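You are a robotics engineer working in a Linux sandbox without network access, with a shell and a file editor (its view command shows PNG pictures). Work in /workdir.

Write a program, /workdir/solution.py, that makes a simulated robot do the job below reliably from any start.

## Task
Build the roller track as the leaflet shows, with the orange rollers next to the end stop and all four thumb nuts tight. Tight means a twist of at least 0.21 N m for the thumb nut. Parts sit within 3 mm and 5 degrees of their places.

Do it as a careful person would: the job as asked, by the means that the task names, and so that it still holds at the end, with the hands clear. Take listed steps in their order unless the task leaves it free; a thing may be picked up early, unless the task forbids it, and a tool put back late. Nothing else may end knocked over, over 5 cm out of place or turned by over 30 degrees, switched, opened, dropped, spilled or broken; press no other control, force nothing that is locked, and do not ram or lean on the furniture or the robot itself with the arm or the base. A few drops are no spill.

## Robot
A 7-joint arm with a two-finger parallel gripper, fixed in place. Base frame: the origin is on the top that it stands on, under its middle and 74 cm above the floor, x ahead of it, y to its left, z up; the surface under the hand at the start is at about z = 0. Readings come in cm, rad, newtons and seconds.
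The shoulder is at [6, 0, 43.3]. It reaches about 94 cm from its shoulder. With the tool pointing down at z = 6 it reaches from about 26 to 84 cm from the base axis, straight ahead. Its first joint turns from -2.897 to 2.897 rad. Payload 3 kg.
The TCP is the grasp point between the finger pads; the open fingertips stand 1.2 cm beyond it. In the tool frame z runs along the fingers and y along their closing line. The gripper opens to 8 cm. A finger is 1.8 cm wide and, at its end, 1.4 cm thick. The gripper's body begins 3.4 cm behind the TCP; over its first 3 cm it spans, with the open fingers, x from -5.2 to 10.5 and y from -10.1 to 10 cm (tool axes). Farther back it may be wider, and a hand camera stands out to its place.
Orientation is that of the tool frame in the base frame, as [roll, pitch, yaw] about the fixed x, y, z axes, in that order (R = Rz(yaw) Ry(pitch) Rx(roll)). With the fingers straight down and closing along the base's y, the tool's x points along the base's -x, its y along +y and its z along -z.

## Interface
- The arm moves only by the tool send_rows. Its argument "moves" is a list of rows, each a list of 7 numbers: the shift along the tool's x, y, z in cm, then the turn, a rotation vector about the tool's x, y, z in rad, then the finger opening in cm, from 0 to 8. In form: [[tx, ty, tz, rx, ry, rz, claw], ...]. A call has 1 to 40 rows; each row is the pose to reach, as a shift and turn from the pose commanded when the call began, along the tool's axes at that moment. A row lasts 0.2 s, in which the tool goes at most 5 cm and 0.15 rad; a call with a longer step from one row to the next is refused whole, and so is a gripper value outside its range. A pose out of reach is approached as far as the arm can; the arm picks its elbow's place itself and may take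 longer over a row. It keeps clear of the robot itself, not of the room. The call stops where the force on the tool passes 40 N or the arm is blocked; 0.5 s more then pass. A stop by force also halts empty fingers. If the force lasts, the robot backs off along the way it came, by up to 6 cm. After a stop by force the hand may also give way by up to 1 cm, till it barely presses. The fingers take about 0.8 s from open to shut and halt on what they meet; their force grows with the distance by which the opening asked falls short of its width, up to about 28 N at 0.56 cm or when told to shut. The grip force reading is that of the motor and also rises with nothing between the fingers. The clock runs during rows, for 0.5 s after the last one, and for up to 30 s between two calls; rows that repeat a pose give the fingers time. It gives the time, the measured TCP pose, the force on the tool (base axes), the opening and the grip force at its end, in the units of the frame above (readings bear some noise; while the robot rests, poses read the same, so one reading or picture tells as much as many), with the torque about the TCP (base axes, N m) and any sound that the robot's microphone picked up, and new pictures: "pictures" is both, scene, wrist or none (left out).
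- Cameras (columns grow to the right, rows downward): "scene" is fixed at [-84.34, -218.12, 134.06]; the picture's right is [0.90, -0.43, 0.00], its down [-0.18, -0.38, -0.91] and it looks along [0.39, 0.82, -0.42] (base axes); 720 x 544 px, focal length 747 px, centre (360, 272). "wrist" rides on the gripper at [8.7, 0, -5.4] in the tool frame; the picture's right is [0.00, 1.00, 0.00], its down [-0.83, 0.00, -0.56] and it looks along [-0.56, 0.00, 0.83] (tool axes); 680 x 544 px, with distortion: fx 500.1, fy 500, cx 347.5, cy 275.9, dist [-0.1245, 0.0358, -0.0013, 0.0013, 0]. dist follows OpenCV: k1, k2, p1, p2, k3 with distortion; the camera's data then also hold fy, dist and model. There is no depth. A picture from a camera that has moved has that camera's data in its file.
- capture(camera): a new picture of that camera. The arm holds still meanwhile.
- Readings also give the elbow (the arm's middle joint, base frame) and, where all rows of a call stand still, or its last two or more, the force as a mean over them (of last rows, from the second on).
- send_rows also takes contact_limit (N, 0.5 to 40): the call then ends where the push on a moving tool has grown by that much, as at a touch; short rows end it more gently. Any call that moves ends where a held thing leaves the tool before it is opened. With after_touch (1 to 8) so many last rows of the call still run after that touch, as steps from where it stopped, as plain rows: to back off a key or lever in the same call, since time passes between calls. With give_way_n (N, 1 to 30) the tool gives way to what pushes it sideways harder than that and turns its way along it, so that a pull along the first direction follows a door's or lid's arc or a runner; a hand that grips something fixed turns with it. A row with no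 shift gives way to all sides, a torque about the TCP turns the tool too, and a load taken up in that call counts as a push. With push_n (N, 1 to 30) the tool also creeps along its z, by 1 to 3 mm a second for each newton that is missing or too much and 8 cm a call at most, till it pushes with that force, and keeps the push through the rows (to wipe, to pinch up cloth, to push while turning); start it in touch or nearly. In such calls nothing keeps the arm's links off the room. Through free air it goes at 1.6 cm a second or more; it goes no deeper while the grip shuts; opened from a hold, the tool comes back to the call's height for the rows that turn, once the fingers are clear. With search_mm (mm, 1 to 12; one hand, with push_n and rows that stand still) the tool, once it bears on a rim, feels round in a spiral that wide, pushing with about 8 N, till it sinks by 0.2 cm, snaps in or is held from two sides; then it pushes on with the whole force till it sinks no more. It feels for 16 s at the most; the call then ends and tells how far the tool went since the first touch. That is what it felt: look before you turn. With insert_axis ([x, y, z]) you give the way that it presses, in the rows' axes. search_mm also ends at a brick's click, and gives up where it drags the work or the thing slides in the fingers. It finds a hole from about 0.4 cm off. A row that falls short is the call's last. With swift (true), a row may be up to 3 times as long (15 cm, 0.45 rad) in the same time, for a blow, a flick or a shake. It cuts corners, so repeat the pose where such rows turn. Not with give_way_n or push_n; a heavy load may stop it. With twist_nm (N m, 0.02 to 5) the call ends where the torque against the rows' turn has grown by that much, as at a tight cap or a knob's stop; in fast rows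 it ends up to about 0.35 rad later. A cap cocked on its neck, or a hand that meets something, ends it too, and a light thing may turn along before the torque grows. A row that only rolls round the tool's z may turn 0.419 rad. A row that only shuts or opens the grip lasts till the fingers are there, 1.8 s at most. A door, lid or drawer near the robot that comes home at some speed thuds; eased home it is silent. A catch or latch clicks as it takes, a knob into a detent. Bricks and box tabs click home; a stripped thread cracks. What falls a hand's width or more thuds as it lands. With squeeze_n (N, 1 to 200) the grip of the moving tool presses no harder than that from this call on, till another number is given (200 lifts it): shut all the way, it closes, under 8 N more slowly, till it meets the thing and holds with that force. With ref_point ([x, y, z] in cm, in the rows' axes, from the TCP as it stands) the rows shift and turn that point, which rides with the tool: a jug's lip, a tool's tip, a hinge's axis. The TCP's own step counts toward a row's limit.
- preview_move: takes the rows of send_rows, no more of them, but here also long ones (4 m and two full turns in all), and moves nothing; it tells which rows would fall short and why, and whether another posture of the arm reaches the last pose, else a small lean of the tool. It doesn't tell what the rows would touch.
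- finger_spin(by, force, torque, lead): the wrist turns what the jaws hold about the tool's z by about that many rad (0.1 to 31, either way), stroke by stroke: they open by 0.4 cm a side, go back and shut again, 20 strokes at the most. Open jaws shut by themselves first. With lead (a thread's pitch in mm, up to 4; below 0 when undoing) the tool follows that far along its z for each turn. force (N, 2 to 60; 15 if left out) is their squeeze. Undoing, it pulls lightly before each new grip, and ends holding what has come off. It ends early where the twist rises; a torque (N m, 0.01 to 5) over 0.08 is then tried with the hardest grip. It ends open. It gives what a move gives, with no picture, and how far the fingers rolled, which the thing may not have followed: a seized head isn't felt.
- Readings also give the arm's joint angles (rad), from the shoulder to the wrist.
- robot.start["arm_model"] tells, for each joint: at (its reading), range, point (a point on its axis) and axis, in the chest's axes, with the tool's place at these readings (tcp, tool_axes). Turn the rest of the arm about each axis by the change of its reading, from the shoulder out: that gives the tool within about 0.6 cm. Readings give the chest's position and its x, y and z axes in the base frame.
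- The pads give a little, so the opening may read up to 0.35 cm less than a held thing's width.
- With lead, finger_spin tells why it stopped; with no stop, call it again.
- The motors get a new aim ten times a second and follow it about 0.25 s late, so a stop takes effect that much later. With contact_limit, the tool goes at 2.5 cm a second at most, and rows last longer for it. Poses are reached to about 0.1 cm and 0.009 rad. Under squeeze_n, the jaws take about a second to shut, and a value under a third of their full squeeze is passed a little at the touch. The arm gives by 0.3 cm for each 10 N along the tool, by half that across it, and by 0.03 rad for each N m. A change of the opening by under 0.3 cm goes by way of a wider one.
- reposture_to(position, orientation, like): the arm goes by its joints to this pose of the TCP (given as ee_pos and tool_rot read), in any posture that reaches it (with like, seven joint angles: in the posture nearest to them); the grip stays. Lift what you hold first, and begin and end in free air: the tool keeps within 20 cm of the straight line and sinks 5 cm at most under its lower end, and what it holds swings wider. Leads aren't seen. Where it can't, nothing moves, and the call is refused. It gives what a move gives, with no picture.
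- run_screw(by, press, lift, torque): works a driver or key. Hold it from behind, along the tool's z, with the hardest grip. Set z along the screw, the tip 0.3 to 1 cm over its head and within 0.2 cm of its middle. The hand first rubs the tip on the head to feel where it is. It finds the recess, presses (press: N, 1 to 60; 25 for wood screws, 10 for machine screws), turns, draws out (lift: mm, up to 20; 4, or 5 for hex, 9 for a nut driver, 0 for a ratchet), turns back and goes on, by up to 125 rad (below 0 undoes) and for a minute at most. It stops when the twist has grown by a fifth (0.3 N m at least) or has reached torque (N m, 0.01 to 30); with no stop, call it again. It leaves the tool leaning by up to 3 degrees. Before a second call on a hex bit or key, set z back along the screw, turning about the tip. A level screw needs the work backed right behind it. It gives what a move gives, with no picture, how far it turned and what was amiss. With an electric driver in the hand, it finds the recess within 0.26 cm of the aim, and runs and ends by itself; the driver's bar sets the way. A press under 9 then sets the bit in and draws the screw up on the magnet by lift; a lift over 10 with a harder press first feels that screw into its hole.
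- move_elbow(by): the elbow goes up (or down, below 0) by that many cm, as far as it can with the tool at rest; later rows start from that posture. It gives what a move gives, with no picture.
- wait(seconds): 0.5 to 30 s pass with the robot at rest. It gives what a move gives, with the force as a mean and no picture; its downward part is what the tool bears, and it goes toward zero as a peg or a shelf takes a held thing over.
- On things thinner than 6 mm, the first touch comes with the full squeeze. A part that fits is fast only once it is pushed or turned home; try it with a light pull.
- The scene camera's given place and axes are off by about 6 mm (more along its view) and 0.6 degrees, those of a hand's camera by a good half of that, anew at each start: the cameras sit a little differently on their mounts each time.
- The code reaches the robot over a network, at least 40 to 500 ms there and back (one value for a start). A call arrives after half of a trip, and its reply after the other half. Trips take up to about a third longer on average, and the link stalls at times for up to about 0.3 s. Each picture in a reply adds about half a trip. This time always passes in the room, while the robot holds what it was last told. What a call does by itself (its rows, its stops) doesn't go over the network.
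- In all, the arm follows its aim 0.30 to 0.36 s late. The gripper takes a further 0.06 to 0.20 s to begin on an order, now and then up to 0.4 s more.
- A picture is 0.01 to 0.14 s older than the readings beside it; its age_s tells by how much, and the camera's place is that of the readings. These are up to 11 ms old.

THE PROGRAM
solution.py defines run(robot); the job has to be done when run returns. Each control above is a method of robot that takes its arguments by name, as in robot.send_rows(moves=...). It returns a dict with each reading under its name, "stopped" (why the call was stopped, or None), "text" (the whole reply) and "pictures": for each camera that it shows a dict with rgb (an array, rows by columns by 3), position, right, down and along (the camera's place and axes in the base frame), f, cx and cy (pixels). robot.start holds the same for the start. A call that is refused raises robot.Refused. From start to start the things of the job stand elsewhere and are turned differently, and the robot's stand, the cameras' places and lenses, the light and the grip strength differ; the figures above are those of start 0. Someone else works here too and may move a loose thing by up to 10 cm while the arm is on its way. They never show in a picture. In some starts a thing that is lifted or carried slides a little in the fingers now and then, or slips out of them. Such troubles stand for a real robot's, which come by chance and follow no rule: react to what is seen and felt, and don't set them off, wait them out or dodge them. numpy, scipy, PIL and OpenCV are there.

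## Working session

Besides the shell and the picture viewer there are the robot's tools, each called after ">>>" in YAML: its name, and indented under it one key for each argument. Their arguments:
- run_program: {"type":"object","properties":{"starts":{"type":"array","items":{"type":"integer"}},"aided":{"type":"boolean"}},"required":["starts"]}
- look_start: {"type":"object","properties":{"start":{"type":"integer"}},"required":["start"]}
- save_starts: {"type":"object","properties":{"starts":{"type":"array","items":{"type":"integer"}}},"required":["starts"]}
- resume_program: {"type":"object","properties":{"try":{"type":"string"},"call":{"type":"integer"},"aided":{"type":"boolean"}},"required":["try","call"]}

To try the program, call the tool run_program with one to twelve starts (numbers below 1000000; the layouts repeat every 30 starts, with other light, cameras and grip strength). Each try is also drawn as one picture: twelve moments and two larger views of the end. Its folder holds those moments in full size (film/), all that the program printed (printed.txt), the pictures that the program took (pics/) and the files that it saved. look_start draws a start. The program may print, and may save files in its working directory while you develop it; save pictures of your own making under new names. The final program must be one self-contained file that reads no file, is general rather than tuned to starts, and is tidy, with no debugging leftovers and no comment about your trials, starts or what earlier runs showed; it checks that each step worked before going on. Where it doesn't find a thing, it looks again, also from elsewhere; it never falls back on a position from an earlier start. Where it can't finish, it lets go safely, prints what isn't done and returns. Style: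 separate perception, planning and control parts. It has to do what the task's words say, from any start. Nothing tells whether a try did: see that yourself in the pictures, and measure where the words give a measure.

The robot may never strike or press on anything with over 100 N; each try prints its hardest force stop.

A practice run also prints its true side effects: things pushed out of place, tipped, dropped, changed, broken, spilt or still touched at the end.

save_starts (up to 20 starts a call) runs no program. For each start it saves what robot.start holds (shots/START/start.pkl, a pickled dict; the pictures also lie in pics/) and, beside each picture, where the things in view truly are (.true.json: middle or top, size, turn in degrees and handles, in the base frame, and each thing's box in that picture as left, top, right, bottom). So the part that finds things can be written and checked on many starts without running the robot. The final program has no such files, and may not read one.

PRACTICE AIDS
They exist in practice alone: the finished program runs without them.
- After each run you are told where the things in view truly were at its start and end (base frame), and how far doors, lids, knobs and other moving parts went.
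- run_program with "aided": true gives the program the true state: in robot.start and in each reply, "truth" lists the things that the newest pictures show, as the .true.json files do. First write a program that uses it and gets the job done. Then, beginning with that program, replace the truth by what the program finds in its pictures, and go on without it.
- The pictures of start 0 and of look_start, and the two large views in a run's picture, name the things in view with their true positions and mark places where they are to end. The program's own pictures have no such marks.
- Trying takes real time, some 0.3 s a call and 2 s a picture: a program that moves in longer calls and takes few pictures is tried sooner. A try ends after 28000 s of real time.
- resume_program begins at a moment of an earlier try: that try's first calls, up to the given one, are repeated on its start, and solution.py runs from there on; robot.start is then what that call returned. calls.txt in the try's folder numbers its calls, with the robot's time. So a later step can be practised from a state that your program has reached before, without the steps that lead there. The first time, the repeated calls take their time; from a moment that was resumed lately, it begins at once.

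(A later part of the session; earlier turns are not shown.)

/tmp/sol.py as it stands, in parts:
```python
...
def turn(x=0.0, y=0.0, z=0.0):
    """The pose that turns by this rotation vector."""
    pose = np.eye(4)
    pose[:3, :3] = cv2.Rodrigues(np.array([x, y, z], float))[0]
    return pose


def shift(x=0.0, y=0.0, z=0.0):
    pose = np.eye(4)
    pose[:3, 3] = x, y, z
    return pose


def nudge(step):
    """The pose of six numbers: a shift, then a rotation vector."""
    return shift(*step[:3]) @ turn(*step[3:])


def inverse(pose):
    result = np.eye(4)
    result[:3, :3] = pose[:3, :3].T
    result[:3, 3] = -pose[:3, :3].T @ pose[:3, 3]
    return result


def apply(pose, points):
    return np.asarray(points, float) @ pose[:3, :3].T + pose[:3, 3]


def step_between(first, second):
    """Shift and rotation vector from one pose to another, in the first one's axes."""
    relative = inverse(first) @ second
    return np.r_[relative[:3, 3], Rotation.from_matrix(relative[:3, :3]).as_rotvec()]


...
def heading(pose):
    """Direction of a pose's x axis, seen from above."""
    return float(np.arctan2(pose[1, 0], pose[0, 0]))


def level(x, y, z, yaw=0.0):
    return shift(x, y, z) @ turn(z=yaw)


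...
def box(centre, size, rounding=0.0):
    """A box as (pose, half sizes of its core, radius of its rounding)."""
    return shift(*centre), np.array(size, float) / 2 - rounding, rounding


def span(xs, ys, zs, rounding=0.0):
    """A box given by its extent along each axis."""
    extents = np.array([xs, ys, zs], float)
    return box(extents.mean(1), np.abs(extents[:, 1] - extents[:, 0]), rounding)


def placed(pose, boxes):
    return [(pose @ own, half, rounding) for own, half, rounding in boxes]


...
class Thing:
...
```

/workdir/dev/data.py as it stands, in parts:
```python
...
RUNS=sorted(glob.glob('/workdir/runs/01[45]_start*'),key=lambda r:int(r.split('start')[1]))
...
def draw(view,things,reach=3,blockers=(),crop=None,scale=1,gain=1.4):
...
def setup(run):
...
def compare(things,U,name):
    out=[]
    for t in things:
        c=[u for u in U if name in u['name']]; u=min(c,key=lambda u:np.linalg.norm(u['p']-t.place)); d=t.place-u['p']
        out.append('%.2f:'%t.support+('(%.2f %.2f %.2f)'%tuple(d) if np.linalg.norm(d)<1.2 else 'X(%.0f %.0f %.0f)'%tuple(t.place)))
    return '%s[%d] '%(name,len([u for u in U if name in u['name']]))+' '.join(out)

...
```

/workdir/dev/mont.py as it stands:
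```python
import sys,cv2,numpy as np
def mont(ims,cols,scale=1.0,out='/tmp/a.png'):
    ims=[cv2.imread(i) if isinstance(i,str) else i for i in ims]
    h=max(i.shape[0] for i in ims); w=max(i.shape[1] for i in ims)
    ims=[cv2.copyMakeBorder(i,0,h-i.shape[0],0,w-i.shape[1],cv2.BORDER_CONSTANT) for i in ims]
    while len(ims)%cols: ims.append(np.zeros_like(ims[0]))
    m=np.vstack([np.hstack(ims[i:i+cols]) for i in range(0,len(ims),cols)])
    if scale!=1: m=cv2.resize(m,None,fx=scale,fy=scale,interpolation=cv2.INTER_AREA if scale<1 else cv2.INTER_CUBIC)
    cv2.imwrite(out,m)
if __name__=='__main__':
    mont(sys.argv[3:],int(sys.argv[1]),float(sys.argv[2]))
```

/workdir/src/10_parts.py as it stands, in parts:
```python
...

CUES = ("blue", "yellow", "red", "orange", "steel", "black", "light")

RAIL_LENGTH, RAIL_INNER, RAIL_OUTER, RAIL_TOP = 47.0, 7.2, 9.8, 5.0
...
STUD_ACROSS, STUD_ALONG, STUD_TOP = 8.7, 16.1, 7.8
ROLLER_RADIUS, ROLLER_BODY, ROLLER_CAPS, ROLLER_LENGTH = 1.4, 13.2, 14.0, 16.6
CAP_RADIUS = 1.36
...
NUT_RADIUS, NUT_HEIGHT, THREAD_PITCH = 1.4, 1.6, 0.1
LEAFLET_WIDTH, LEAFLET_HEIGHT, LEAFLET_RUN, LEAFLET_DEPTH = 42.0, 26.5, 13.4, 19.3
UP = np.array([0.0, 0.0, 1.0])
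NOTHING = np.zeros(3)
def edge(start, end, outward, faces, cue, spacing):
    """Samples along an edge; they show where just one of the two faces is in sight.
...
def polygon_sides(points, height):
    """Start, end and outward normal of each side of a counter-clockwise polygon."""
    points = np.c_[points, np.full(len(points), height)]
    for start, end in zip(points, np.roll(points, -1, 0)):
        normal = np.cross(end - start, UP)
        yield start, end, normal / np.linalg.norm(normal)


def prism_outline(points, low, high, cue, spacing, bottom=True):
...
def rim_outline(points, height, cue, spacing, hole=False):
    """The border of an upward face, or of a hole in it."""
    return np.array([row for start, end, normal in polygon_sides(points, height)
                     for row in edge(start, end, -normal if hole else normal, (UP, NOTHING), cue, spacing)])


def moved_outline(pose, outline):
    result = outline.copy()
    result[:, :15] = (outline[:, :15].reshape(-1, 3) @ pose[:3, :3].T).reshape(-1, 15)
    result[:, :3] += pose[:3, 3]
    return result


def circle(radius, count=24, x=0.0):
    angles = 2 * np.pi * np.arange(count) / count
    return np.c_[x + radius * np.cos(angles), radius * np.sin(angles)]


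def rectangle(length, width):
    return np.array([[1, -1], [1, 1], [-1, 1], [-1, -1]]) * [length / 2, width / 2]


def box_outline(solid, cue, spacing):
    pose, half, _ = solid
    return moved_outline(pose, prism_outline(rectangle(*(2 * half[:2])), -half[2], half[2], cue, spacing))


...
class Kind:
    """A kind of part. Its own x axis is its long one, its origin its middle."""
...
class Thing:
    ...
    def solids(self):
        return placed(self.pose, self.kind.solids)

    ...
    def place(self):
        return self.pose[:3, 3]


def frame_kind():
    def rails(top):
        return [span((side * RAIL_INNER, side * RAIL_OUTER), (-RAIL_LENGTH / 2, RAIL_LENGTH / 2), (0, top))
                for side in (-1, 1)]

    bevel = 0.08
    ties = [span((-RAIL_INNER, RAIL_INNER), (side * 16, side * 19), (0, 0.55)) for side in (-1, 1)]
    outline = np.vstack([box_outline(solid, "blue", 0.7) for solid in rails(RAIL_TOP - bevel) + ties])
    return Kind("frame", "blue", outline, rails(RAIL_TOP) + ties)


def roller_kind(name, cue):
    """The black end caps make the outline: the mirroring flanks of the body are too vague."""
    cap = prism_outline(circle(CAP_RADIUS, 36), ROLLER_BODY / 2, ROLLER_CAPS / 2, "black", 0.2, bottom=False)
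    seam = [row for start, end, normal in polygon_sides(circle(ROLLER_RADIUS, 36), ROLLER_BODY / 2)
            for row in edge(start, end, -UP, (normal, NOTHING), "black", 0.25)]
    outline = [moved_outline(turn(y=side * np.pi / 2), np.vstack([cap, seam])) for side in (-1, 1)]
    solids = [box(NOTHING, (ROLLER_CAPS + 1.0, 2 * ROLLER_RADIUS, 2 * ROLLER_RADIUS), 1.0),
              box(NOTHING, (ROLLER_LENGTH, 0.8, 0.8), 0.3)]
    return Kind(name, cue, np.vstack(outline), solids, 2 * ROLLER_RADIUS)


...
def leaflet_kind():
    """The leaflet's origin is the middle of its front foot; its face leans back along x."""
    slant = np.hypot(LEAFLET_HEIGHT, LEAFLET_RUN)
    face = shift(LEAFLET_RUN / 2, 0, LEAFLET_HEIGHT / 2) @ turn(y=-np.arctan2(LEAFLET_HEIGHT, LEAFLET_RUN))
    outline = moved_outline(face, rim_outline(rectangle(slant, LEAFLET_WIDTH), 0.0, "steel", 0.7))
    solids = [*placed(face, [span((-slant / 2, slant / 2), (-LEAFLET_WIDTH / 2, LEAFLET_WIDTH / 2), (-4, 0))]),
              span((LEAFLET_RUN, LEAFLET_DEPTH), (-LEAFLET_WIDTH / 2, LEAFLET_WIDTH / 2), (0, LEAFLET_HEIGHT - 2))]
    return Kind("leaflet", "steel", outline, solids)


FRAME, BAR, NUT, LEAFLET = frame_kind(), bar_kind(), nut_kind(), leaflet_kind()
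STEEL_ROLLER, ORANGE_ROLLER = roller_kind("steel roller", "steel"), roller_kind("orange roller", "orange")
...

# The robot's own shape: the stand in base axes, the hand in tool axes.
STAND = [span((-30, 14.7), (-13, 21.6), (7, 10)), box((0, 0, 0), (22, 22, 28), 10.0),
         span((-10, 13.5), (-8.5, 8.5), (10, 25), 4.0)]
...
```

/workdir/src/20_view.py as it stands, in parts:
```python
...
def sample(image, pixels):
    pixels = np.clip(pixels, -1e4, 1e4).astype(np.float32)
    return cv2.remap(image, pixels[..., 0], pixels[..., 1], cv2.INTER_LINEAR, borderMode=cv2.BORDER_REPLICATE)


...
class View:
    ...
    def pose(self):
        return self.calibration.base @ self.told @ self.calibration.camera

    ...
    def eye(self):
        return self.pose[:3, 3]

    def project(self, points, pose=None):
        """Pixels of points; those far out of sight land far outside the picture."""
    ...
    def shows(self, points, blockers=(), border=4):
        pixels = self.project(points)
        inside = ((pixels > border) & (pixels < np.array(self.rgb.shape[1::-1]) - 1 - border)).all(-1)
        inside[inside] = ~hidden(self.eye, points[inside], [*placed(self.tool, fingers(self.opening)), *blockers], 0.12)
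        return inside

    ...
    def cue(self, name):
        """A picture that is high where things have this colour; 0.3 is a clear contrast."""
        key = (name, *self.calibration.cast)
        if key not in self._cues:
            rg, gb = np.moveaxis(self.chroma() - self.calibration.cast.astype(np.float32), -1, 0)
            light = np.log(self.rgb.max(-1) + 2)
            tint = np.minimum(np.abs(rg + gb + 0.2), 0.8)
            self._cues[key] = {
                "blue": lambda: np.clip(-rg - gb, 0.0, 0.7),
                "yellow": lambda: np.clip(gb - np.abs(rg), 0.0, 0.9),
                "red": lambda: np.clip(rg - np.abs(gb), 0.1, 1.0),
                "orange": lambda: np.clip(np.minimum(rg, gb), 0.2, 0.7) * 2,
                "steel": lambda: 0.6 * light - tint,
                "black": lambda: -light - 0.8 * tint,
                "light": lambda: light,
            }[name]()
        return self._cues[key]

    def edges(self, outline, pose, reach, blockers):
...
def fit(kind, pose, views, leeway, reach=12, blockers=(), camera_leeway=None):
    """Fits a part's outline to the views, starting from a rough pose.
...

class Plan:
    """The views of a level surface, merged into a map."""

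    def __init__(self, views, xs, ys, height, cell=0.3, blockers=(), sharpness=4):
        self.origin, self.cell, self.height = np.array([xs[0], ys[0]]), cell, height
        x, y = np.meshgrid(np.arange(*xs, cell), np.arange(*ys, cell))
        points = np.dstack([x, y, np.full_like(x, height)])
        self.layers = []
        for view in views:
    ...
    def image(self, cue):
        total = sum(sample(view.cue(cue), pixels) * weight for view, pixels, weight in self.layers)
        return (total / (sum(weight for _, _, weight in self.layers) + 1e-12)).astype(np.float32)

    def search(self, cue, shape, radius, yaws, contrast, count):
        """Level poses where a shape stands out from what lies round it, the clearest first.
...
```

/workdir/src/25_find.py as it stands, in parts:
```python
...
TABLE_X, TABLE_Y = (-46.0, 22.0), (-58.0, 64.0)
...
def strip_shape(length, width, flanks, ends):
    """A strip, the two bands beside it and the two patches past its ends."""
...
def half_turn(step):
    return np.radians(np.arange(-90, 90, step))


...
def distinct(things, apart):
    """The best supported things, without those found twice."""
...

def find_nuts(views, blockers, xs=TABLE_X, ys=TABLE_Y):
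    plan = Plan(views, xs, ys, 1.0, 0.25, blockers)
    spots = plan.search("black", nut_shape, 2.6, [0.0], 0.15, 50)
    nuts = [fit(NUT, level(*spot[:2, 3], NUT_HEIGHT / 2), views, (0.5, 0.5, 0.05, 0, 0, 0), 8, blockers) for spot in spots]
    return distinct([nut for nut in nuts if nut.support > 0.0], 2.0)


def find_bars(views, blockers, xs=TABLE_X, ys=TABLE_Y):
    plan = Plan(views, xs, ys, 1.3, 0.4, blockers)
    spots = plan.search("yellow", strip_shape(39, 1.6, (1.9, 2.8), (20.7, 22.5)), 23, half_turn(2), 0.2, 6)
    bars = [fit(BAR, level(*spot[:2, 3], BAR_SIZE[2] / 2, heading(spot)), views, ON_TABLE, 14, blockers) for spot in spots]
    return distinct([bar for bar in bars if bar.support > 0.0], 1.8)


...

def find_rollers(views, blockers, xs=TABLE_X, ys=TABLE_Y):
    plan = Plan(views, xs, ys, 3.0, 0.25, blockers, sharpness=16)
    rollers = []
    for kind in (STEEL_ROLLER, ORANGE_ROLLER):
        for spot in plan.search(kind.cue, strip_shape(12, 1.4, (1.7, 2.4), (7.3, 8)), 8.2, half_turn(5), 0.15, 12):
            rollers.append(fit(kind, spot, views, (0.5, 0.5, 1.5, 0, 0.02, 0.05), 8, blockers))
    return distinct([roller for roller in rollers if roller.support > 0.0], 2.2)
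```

View /tmp/a.png

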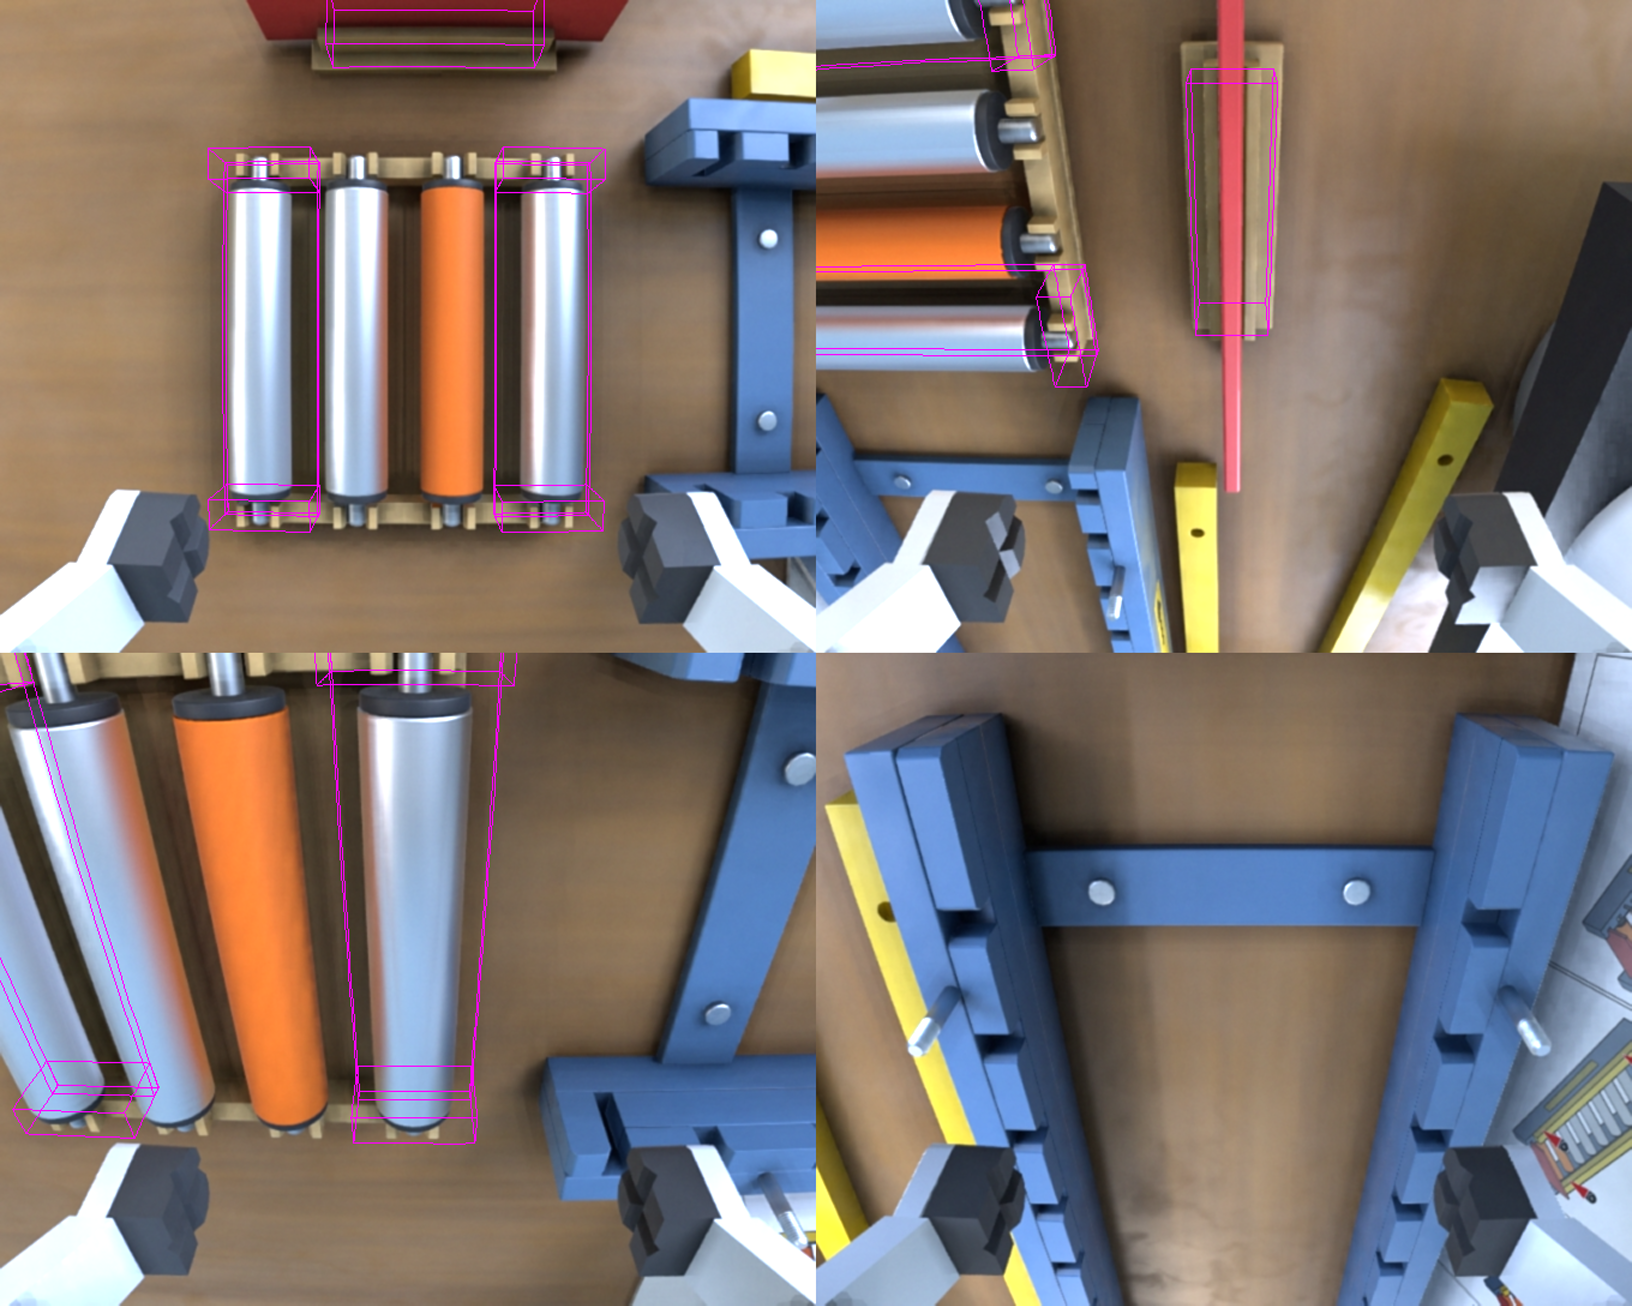

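```bash
cd /workdir; python - <<'E'
import re
p='src/10_parts.py'; s=open(p).read()
s=s.replace('''CUES = ("blue", "yellow", "red", "orange", "steel", "black", "light")''','''CUES = ("blue", "yellow", "red", "orange", "steel", "black", "light")''')
s=s.replace('''    outline = np.vstack([box_outline(solid, "blue", 0.7) for solid in rails(RAIL_TOP - bevel) + ties])
    return Kind("frame", "blue", outline, rails(RAIL_TOP) + ties)
''','''    outline = np.vstack([box_outline(solid, "blue", 0.7) for solid in rails(RAIL_TOP - bevel) + ties])
    return Kind("frame", "blue", outline, rails(RAIL_TOP) + ties)
''')
old=s[s.index('def roller_kind'):s.index('    solids = [box(NOTHING, (ROLLER_CAPS')]
new='''def roller_kind(name, cue):
    """Each half of a roller shows the flanks of its body, a black cap, and the seam between them."""
    sides = list(polygon_sides(circle(ROLLER_RADIUS, 36), 0.0))
    body = UP * ROLLER_BODY / 2
    rows = list(prism_outline(circle(CAP_RADIUS, 36), ROLLER_BODY / 2, ROLLER_CAPS / 2, "black", 0.2, bottom=False))
    for (start, end, normal), (_, _, before) in zip(sides, sides[-1:] + sides):
        rows += edge(start, start + 0.95 * body, normal + before, (normal, before), cue, 0.5)
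        rows += edge(start + body, end + body, -UP, (normal, NOTHING), "black", 0.25)
    outline = [moved_outline(turn(y=side * np.pi / 2), np.array(rows)) for side in (-1, 1)]
'''
s=s.replace(old,new)
s=s.replace('''# The robot's own shape''','''STUDS = [box((x, y, (RAIL_TOP + STUD_TOP) / 2), (0.6, 0.6, STUD_TOP - RAIL_TOP), 0.25)
         for x in (-STUD_ACROSS, STUD_ACROSS) for y in (-STUD_ALONG, STUD_ALONG)]

# What a roller and the stop are delivered in, relative to the table under their middle.
CRADLE = [span((-8.6, 8.6), (-2.2, 2.2), (0, 0.5)), *[span((side * 7.2, side * 8.6), (-2.2, 2.2), (0, 2.9)) for side in (-1, 1)]]
HOLDER = [span((-5.7, 5.7), (-1.8, 1.8), (0, 3.0))]

# The robot's own shape''')
open(p,'w').write(s)

p='src/20_view.py'; s=open(p).read()
s=s.replace('''                "light": lambda: light,
''','''                "light": lambda: light,
                "grey": lambda: -tint,
                "warm": lambda: rg + gb,
''')
open(p,'w').write(s)

p='src/25_find.py'; s=open(p).read()
i=s.index('def find_nuts')
s=s[:i]+'''def nut_spots(views, area, blockers):
    """A nut is darker than the table or, where it lies in deep shadow, at least greyer."""
    plan = Plan(views, *area, 1.0, 0.25, blockers)
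    return [level(*spot[:2, 3], NUT_HEIGHT / 2)
            for cue in ("black", "grey") for spot in plan.search(cue, nut_shape, 2.6, [0.0], 0.15, 25)]


def find_nuts(views, blockers, xs=TABLE_X, ys=TABLE_Y):
    spots = nut_spots(views,(xs,ys),blockers)
    nuts = [fit(NUT, spot, views, (0.5, 0.5, 0.05, 0, 0, 0), 8, blockers) for spot in spots]
    return distinct([nut for nut in nuts if nut.support > 0.0], 2.0)


'''+s[s.index('def find_bars'):]+'''

def find_leaflet(views, blockers):
    """Tries places behind the frame for one where the white sheet ends at both of its sides."""
    probes = np.array([[share * LEAFLET_RUN, side * (LEAFLET_WIDTH / 2 + step), share * LEAFLET_HEIGHT]
                       for step in (-1.0, 1.0) for side in (-1, 1) for share in np.linspace(0.1, 0.9, 7)])
    poses = np.array([level(x, y, 0.0, yaw) for x in np.arange(RAIL_OUTER, 26, 1.2)
                      for y in np.arange(-25, 25, 0.7) for yaw in np.radians(np.arange(-12, 13, 4))])
    points = np.einsum("nab,kb->nka", poses[:, :3, :3], probes) + poses[:, None, :3, 3]
    scores = np.zeros(len(poses))
    for view in views:
        inner, outer = np.split(sample(view.cue("steel"), view.project(points)), 2, axis=1)
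        scores += np.sum(np.clip(inner - outer, -0.3, 0.4) * np.logical_and(*np.split(view.shows(points), 2, axis=1)), 1)
    leaflet = fit(LEAFLET, poses[scores.argmax()], views, (1.5, 1.0, 0.0, 0.0, 0.0, 0.08), 16, blockers)
    return leaflet


def table_ends(views):
    """How far the table's colour is seen to go on at both ends of the track."""
    plan = Plan(views, (-22, 6), (-80, 80), 0.0, cell=0.5)
    warmth = plan.image("warm")
    along = plan.origin[1] + plan.cell * np.arange(len(warmth))
    usual = np.median(warmth[plan.seen & (np.abs(along) < 45)[:, None]])
    table = np.mean(plan.seen & (np.abs(warmth - usual) < 0.35), 1) > 0.2
    return [side * np.min(side * along[~table & (side * along > 48)], initial=80) for side in (-1, 1)]
'''
open(p,'w').write(s)
E
cat > /tmp/t5.py <<'E'
import sys; sys.path.insert(0,'dev')
from data import *
for r in RUNS:
    V,cal,U,st,allv=setup(r)
    hi=[V[k] for k in('mid','right','left','leaf','nuts') if k in V]
    bl=placed(cal.base,STAND[:1])+FRAME.solids[:2]
    t=time.time(); L=find_leaflet(hi,bl); t1=time.time()-t
    u=[u for u in U if 'leaflet' in u['name']]
    tr=''
    if u: tr=(inverse(L.pose)@np.r_[u[0]['p'],1])[:3],round(np.degrees(u[0]['a']-heading(L.pose)),1)
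    rol=find_rollers(hi,bl)
    good=[x for x in rol if x.support>0.6]
    print(r[-7:],'leaf',L.place[:2],'%.1f %.2f %.1fs'%(np.degrees(heading(L.pose)),L.support,t1),tr,table_ends(hi),'rollers',len(good),sum(x.kind is ORANGE_ROLLER for x in good),np.round([x.support for x in rol[7:11]],2),'err',np.max([min(np.abs(x.place-u['p'])[:2].max() for u in U) for x in good]).round(2))
    t=time.time(); N=find_nuts(hi,bl+[s for x in good for s in x.solids])
    print('    ',compare(N[:6],U,'nut'),'%.1fs'%(time.time()-t))
E
python /tmp/t5.py
```

```text
_start1 leaf [11.04  5.36] 1.2 0.73 0.5s  [np.float64(-60.5), np.float64(60.0)] rollers 9 2 [0.72 0.65 0.27] err 0.1
     nut[4] 0.96:(0.03 0.04 0.19) 0.95:(0.06 0.01 0.18) 0.92:(0.07 0.02 0.18) 0.90:(0.01 -0.03 0.18) 0.63:X(-14 -28 1) 0.56:X(16 -12 1) 2.4s
_start3 leaf [11.52 11.73] 0.3 0.81 0.5s  [np.float64(-60.5), np.float64(60.0)] rollers 9 2 [0.66 0.66 0.44 0.27] err 0.29
     nut[4] 1.00:(0.03 -0.08 0.03) 0.99:(-0.01 -0.04 0.04) 0.95:(-0.03 -0.04 0.02) 0.92:(0.03 -0.03 0.03) 0.61:X(-14 -28 1) 0.60:X(17 -5 1) 2.4s
_start4 leaf [10.56 -4.03] 2.7 0.49 0.5s (array([ 9.38,  0.3 , 13.17]), np.float64(-92.7)) [np.float64(-60.0), np.float64(60.0)] rollers 9 1 [0.81 0.65 0.48] err 0.23
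     nut[4] 1.00:(0.01 -0.05 0.13) 0.98:(0.01 -0.01 0.12) 0.97:(0.00 -0.05 0.13) 0.94:(-0.05 -0.05 0.13) 0.54:X(-10 24 1) 0.46:X(-7 43 1) 2.1s
_start9 leaf [10.7   1.63] 0.7 0.59 0.5s (array([ 9.39,  0.03, 13.19]), np.float64(-89.7)) [np.float64(-60.0), np.float64(60.5)] rollers 9 2 [0.69 0.66 0.45 0.36] err 0.2
     nut[4] 0.97:(0.06 0.05 0.12) 0.94:(0.01 0.04 0.11) 0.94:(0.06 0.00 0.12) 0.90:(-0.01 -0.01 0.11) 0.58:X(-13 -16 1) 0.58:X(-13 -18 1) 2.5s
start12 leaf [11.67 -6.65] -0.4 0.87 0.5s (array([ 9.44, -0.05, 13.24]), np.float64(-89.6)) [np.float64(-60.5), np.float64(60.5)] rollers 9 2 [0.81 0.67 0.27] err 0.15
     nut[4] 0.98:(0.04 -0.02 0.07) 0.96:(0.02 0.04 0.05) 0.94:(-0.02 0.06 0.06) 0.93:(-0.05 -0.06 0.07) 0.56:X(-7 -31 1) 0.52:X(12 59 1) 2.2s
start13 leaf [12.48  1.36] 1.3 0.51 0.5s (array([ 8.47,  0.72, 13.15]), np.float64(-93.3)) [np.float64(-60.5), np.float64(60.0)] rollers 9 2 [0.7  0.66 0.21 0.19] err 0.38
     nut[4] 0.97:(-0.04 0.06 0.16) 0.91:(-0.06 0.01 0.16) 0.87:(0.01 0.03 0.17) 0.77:(0.02 0.18 0.17) 0.50:X(-14 15 1) 0.49:X(-13 4 1) 2.2s
start16 leaf [12.83 -2.37] -0.8 0.84 0.5s  [np.float64(-60.5), np.float64(60.0)] rollers 9 2 [0.67 0.66 0.28 0.25] err 0.17
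     nut[4] 0.99:(0.07 0.00 0.14) 0.99:(0.02 0.05 0.14) 0.96:(0.03 0.03 0.15) 0.94:(-0.03 0.03 0.14) 0.69:X(-14 -28 1) 0.57:X(18 -21 1) 2.5s
start17 leaf [13.07  0.49] 0.5 0.90 0.5s  [np.float64(-60.5), np.float64(60.0)] rollers 8 2 [0.64 0.58 0.29 0.23] err 0.23
     nut[4] 0.96:(0.06 -0.00 0.09) 0.95:(-0.03 -0.01 0.09) 0.90:(-0.04 -0.06 0.09) 0.86:(-0.06 -0.06 0.08) 0.51:X(19 -18 1) 0.50:X(-14 -27 1) 2.2s
start18 leaf [11.85 -2.06] -0.6 0.43 0.5s  [np.float64(-60.5), np.float64(60.0)] rollers 9 2 [0.68 0.66] err 0.16
     nut[4] 0.99:(0.08 -0.04 0.14) 0.99:(0.09 -0.01 0.15) 0.97:(0.06 0.01 0.15) 0.95:(0.04 -0.02 0.15) 0.67:X(-14 -28 1) 0.57:X(-13 -13 1) 2.4s
start19 leaf [12.65 -0.42] -0.2 0.85 0.5s (array([ 9.45,  0.02, 13.15]), np.float64(-89.8)) [np.float64(-60.5), np.float64(60.5)] rollers 9 2 [0.84 0.65 0.25] err 0.15
     nut[4] 0.99:(-0.04 -0.05 0.15) 0.95:(0.06 0.03 0.16) 0.93:(-0.04 -0.05 0.07) 0.92:(-0.03 -0.02 0.16) 0.64:X(-14 -28 1) 0.61:X(-6 -31 1) 2.2s
start20 leaf [11.72 -5.54] -2.4 0.83 0.4s (array([ 9.47,  0.01, 13.21]), np.float64(-89.6)) [np.float64(-60.0), np.float64(60.0)] rollers 9 2 [0.64 0.64 0.3  0.28] err 0.31
     nut[4] 1.00:(0.05 0.04 0.09) 0.97:(-0.06 -0.01 0.08) 0.96:(-0.02 -0.03 0.09) 0.95:(0.06 0.01 0.09) 0.64:X(-14 -27 1) 0.50:X(16 -24 1) 2.1s
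start23 leaf [12.    1.41] 5.1 0.84 0.4s (array([ 9.46,  0.03, 13.21]), np.float64(-90.1)) [np.float64(-60.5), np.float64(60.0)] rollers 9 1 [0.84 0.65 0.32 0.25] err 0.18
     nut[4] 0.98:(-0.03 0.01 0.09) 0.96:(0.02 0.02 0.10) 0.96:(-0.04 -0.06 0.10) 0.92:(-0.05 -0.07 0.10) 0.64:X(-14 -28 1) 0.47:X(-6 -31 1) 2.5s
start27 leaf [10.5  -2.26] -0.1 0.55 0.5s (array([ 9.31, -0.07, 13.22]), np.float64(-89.9)) [np.float64(-60.5), np.float64(60.0)] rollers 9 2 [0.77 0.63 0.3 ] err 0.19
     nut[4] 0.99:(0.02 0.04 0.08) 0.98:(0.08 0.07 0.08) 0.96:(0.04 0.03 0.09) 0.92:(0.06 -0.01 0.08) 0.50:X(12 -22 1) 0.50:X(-7 34 1) 2.3s
```

```bash
cd /workdir; cat > /tmp/t6.py <<'E'
import sys; sys.path.insert(0,'dev')
from data import *
ims=[]
for r in [RUNS[2],RUNS[5],RUNS[8]]:
    V,cal,U,st,allv=setup(r)
    hi=[V[k] for k in('mid','right','left','leaf','nuts') if k in V]
    bl=placed(cal.base,STAND[:1])+FRAME.solids[:2]
    L=find_leaflet(hi,bl); rol=[x for x in find_rollers(hi,bl) if x.support>0.55]
    print([(x.kind.name[0],round(x.place[1]),round(x.support,2)) for x in rol])
    ims+=[draw(V[k],[L]+rol,3,bl,gain=1.2) for k in('leaf','right')]
mont(ims,2,1.0)
E
python /tmp/t6.py
```

```text
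[('s', -42, 0.9), ('s', 32, 0.89), ('s', 45, 0.87), ('s', -38, 0.87), ('s', 36, 0.87), ('s', 28, 0.85), ('o', 41, 0.83), ('s', -33, 0.81), ('s', -29, 0.65)]
[('s', 45, 0.9), ('s', -37, 0.88), ('s', -42, 0.88), ('s', 32, 0.85), ('o', 41, 0.85), ('s', 28, 0.83), ('o', -33, 0.82), ('s', 36, 0.7), ('s', -29, 0.66)]
[('s', -42, 0.9), ('s', 28, 0.9), ('s', 32, 0.89), ('s', 36, 0.87), ('o', 41, 0.85), ('s', -38, 0.83), ('o', -33, 0.83), ('s', 45, 0.68), ('s', -29, 0.66)]
```

View /tmp/a.png

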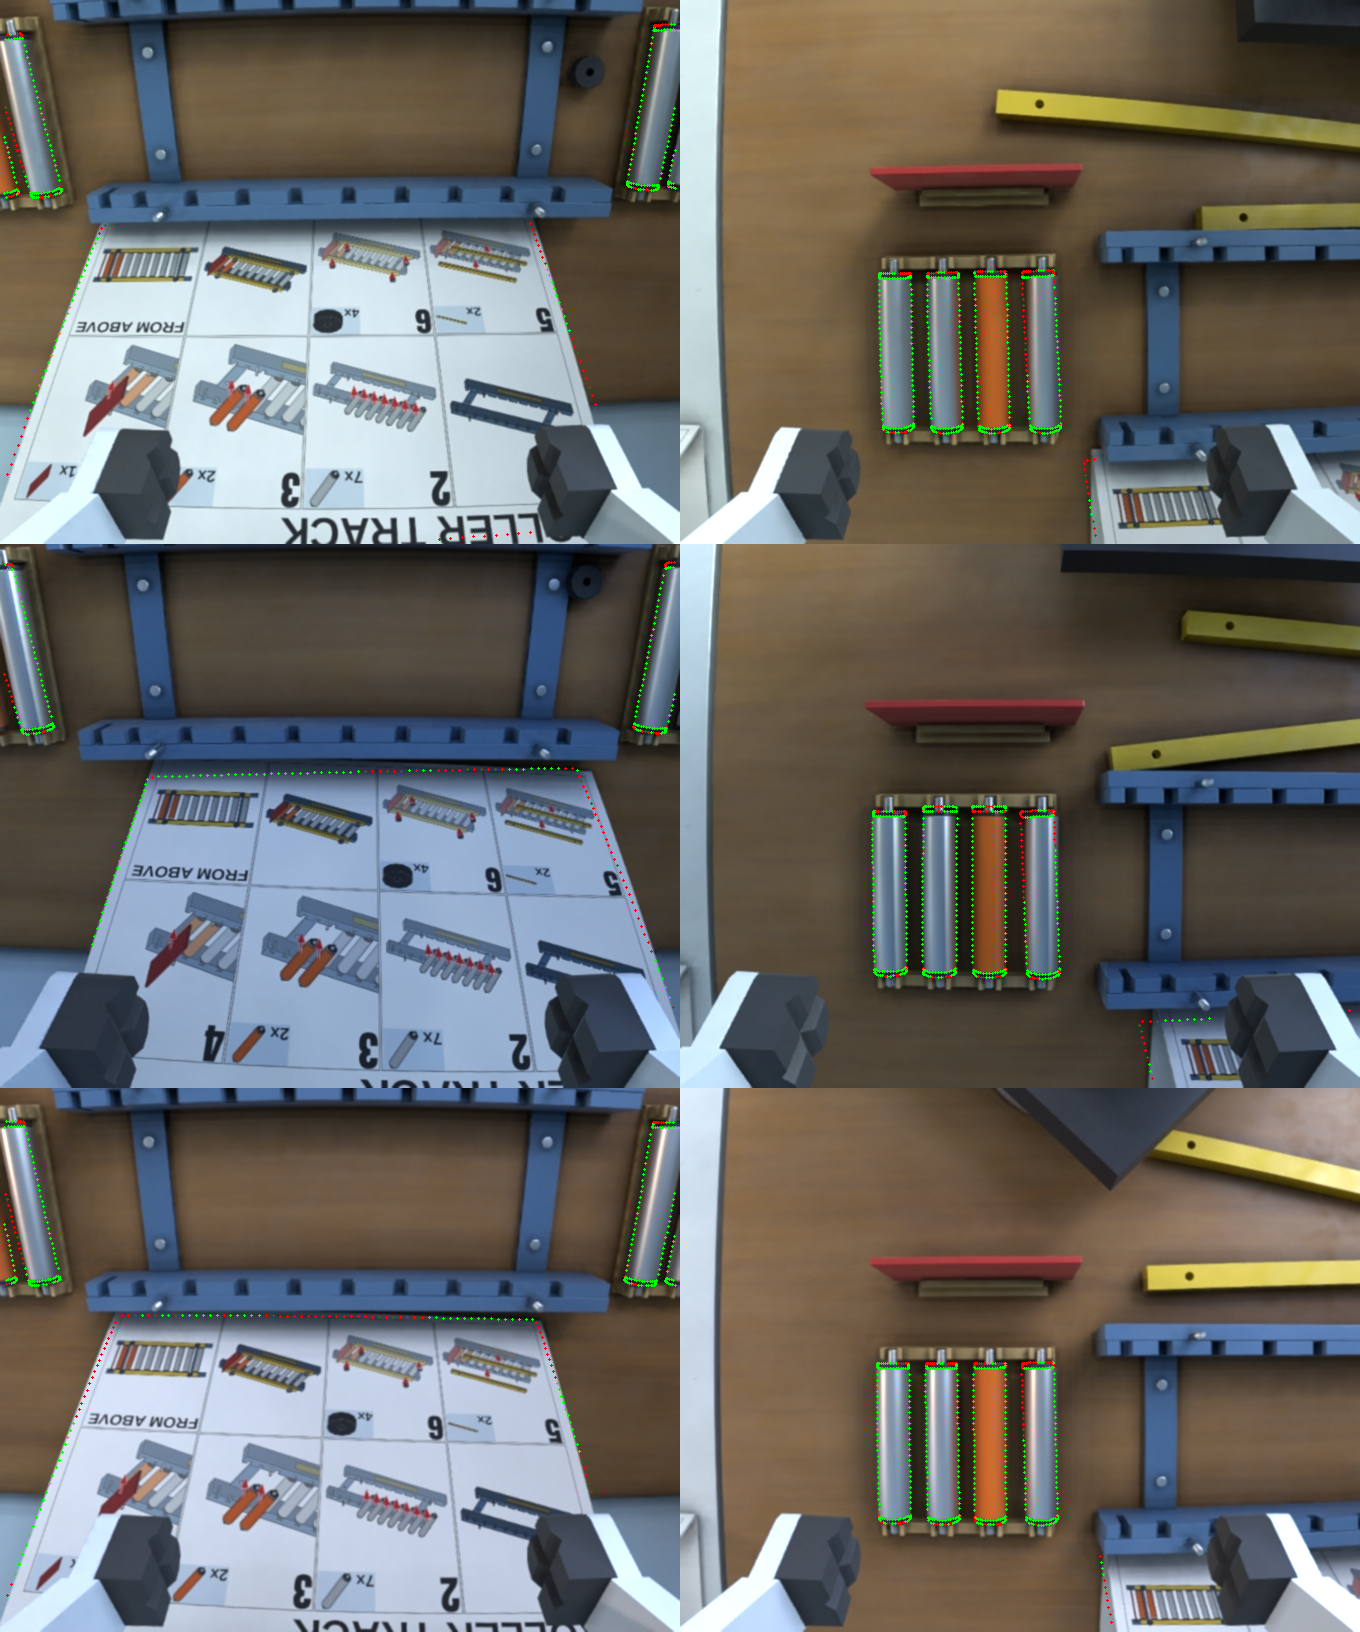

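```bash
cd /workdir; python - <<'E'
p='src/10_parts.py'; s=open(p).read()
s=s.replace('''    outline = moved_outline(face, rim_outline(rectangle(slant, LEAFLET_WIDTH), 0.0, "steel", 0.7))
''','''    border = rim_outline(rectangle(0.9 * slant, LEAFLET_WIDTH), 0.0, "steel", 0.5)
    outline = moved_outline(face, border[np.abs(border[:, 7]) > 0.5])
''').replace('''"""The leaflet's origin is the middle of its front foot; its face leans back along x."""''','''"""The leaflet's origin is the middle of its front foot; its face leans back along x.

    Its two sides make the outline, as the foot lies in the frame's shadow.
    """''')
open(p,'w').write(s)
p='src/20_view.py'; s=open(p).read()
s=s.replace('"steel": lambda: 0.6 * light - tint,','"steel": lambda: light - 0.6 * tint,')
s=s.replace('''class Plan:''','''def best_fit(kind, pose, steps, *arguments):
    """The best of the fits that start a few steps away from a rough pose."""
    return max((fit(kind, pose @ nudge(step), *arguments) for step in [np.zeros(6), *steps]),
               key=lambda thing: thing.support)


def either_way(axis, amount):
    return [side * amount * np.eye(6)[axis] for side in (-1, 1)]


class Plan:''')
open(p,'w').write(s)
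p='src/25_find.py'; s=open(p).read()
old=s[s.index('def find_rollers'):s.index('def find_leaflet')]
s=s.replace(old,'''def roller_kind_at(pose, views):
    """Orange or steel, by the colour of the side that faces each camera."""
    shades = []
    for view in views:
        points = apply(pose, [[x, 0, 0] for x in np.linspace(-5, 5, 11)])
        shades += list(sample(view.cue("orange"), view.project(points)[None])[0, view.shows(points)])
    return ORANGE_ROLLER if shades and np.median(shades) > 0.9 else STEEL_ROLLER


def find_rollers(views, blockers, xs=TABLE_X, ys=TABLE_Y):
    plan = Plan(views, xs, ys, 3.0, 0.25, blockers, sharpness=16)
    rollers = []
    for cue in ("steel", "orange"):
        for spot in plan.search(cue, strip_shape(12, 1.4, (1.7, 2.4), (7.3, 8)), 8.2, half_turn(5), 0.15, 12):
            rollers.append(best_fit(roller_kind_at(spot,views), spot, either_way(0,0.4), views, (0.5, 0.5, 1.5, 0, 0.02, 0.05), 8, blockers))
    return distinct([roller for roller in rollers if roller.support > 0.0], 2.2)


''')
s=s.replace("leaflet = fit(LEAFLET, poses[scores.argmax()], views,","leaflet = best_fit(LEAFLET, poses[scores.argmax()], either_way(5, 0.05), views,")
open(p,'w').write(s)
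E
sed -i '/find_nuts/d;/compare(N/d' /tmp/t5.py; python /tmp/t5.py | sed 's/np.float64//g'
```

```text
_start1 leaf [10.99  5.36] 1.3 0.84 0.8s  [(-60.5), (60.0)] rollers 9 2 [0.82 0.64 0.35] err 0.16
_start3 leaf [10.35 11.69] 2.2 0.98 0.6s  [(-60.5), (60.0)] rollers 9 2 [0.85 0.62] err 0.14
_start4 leaf [10.29 -4.54] 4.7 0.63 0.8s (array([ 9.7 ,  0.45, 13.17]), (-94.7)) [(-60.0), (60.0)] rollers 9 2 [0.82 0.6 ] err 0.25
_start9 leaf [10.72  1.64] 0.7 0.60 0.7s (array([ 9.37,  0.03, 13.19]), (-89.7)) [(-60.0), (60.5)] rollers 9 2 [0.85 0.62] err 0.18
start12 leaf [11.6  -6.71] -0.1 0.79 0.6s (array([ 9.51, -0.04, 13.24]), (-89.9)) [(-60.5), (60.5)] rollers 9 2 [0.81 0.68 0.44] err 0.18
start13 leaf [11.68  2.75] -2.5 0.58 0.6s (array([ 9.26, -0.07, 13.15]), (-89.4)) [(-60.5), (60.0)] rollers 10 3 [0.82 0.66 0.65 0.42] err 0.45
start16 leaf [13.04 -2.43] -0.2 0.55 0.6s  [(-60.5), (60.0)] rollers 9 2 [0.83 0.63 0.37] err 0.09
start17 leaf [13.05  0.5 ] 0.5 0.75 0.6s  [(-60.5), (60.0)] rollers 9 2 [0.82 0.64 0.35] err 0.26
start18 leaf [11.58 -1.76] -1.5 0.58 0.6s  [(-60.5), (60.0)] rollers 9 2 [0.83 0.7 ] err 0.09
start19 leaf [12.71 -0.42] 0.1 0.62 0.6s (array([ 9.38, -0.03, 13.15]), (-90.1)) [(-60.5), (60.5)] rollers 9 2 [0.85 0.84] err 0.06
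start20 leaf [11.66 -5.64] -2.0 0.68 0.6s (array([ 9.53,  0.05, 13.21]), (-90.0)) [(-60.0), (60.0)] rollers 9 2 [0.83 0.65] err 0.32
start23 leaf [12.08  1.42] 5.2 0.70 0.6s (array([ 9.38,  0.02, 13.21]), (-90.2)) [(-60.5), (60.0)] rollers 9 2 [0.84 0.8 ] err 0.09
start27 leaf [10.52 -2.25] 0.1 0.57 0.6s (array([ 9.29, -0.09, 13.22]), (-90.1)) [(-60.5), (60.0)] rollers 9 2 [0.84 0.73] err 0.04
```

```bash
cd /workdir; cat > /tmp/t6.py <<'E'
import sys; sys.path.insert(0,'dev')
from data import *
ims=[]
for r in [RUNS[2],RUNS[5]]:
    V,cal,U,st,allv=setup(r)
    hi=[V[k] for k in('mid','right','left','leaf','nuts') if k in V]
    bl=placed(cal.base,STAND[:1])+FRAME.solids[:2]
    L=find_leaflet(hi,bl); rol=[x for x in find_rollers(hi,bl) if x.support>0.55]
    print([(x.kind.name[0],x.place.round(1).tolist(),round(x.support,2)) for x in rol[7:]])
    u=[u for u in U if 'leaflet' in u['name']][0]; P=level(*u['p'],u['a']+np.pi/2)@shift(-9.45,0,-13.2); print(P[:3,3],heading(P))
    ims+=[draw(V[k],[Thing(LEAFLET,P)],3,bl,gain=1.2) for k in('leaf',)]
    c=V['right'].cue('steel'); im=cv2.cvtColor(np.clip((c-2.5)*80,0,255).astype(np.uint8),cv2.COLOR_GRAY2BGR)
    ims+=[np.hstack([draw(V['right'],rol,3,bl,crop=(290,240,113,181),scale=3),cv2.resize(im[240:421,290:403],None,fx=3,fy=3)])]
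mont(ims,2,1.0)
E
python /tmp/t6.py
```

```text
[('o', [0.5, -33.3, 2.5], 0.82), ('s', [0.5, -28.9, 2.9], 0.6)]
[10.47 -3.3  -0.03] -2.3926055791712024e-05
[('o', [0.2, -33.2, 3.5], 0.82), ('s', [0.5, -28.9, 2.9], 0.66), ('o', [0.1, -33.4, 0.5], 0.65)]
[11.49  2.6  -0.05] -0.034457057701797744
```

View /tmp/a.png

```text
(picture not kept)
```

```bash
cd /workdir; cat > /tmp/t7.py <<'E'
import sys; sys.path.insert(0,'dev')
from data import *
import sol
for r in RUNS:
    V,cal,U,st,allv=setup(r)
    u=[u for u in U if 'leaflet' in u['name']]
    if not u: continue
    u=u[0]; hi=[V[k] for k in('mid','right','left','leaf','cal2','calb1') if k in V]
    bl=placed(cal.base,STAND[:1])+FRAME.solids[:2]
    C=level(*u['p'],u['a']+np.pi/2); P=C@shift(-9.45,0,-13.2)
    t=fit(LEAFLET,P,hi,(1,.5,0,0,.1,.02),10,bl); d=step_between(P,t.pose)
    print(r[-7:],d.round(3),round(t.support,2),u['size'],u['centre'][2])
E
python /tmp/t7.py
```

```text
_start4 [-0.5   0.01  0.   -0.    0.06  0.  ] 0.99 [42.0, 19.3, 26.5] 13.3
_start9 [-0.51  0.02  0.   -0.    0.06 -0.  ] 0.96 [42.0, 19.3, 26.5] 13.3
start12 [-0.5   0.11  0.    0.    0.06 -0.01] 0.96 [42.0, 19.3, 26.5] 13.3
start13 [-0.52  0.12  0.   -0.    0.06 -0.01] 0.99 [42.0, 19.3, 26.5] 13.3
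start19 [-0.55  0.03  0.    0.    0.06 -0.  ] 0.99 [42.0, 19.3, 26.5] 13.3
start20 [-0.54  0.04  0.    0.    0.06 -0.01] 0.99 [42.0, 19.3, 26.5] 13.3
start23 [-0.46 -0.06  0.    0.    0.06  0.01] 0.98 [42.0, 19.3, 26.5] 13.3
start27 [-0.45  0.07  0.   -0.    0.05 -0.01] 0.98 [42.0, 19.3, 26.5] 13.3
```

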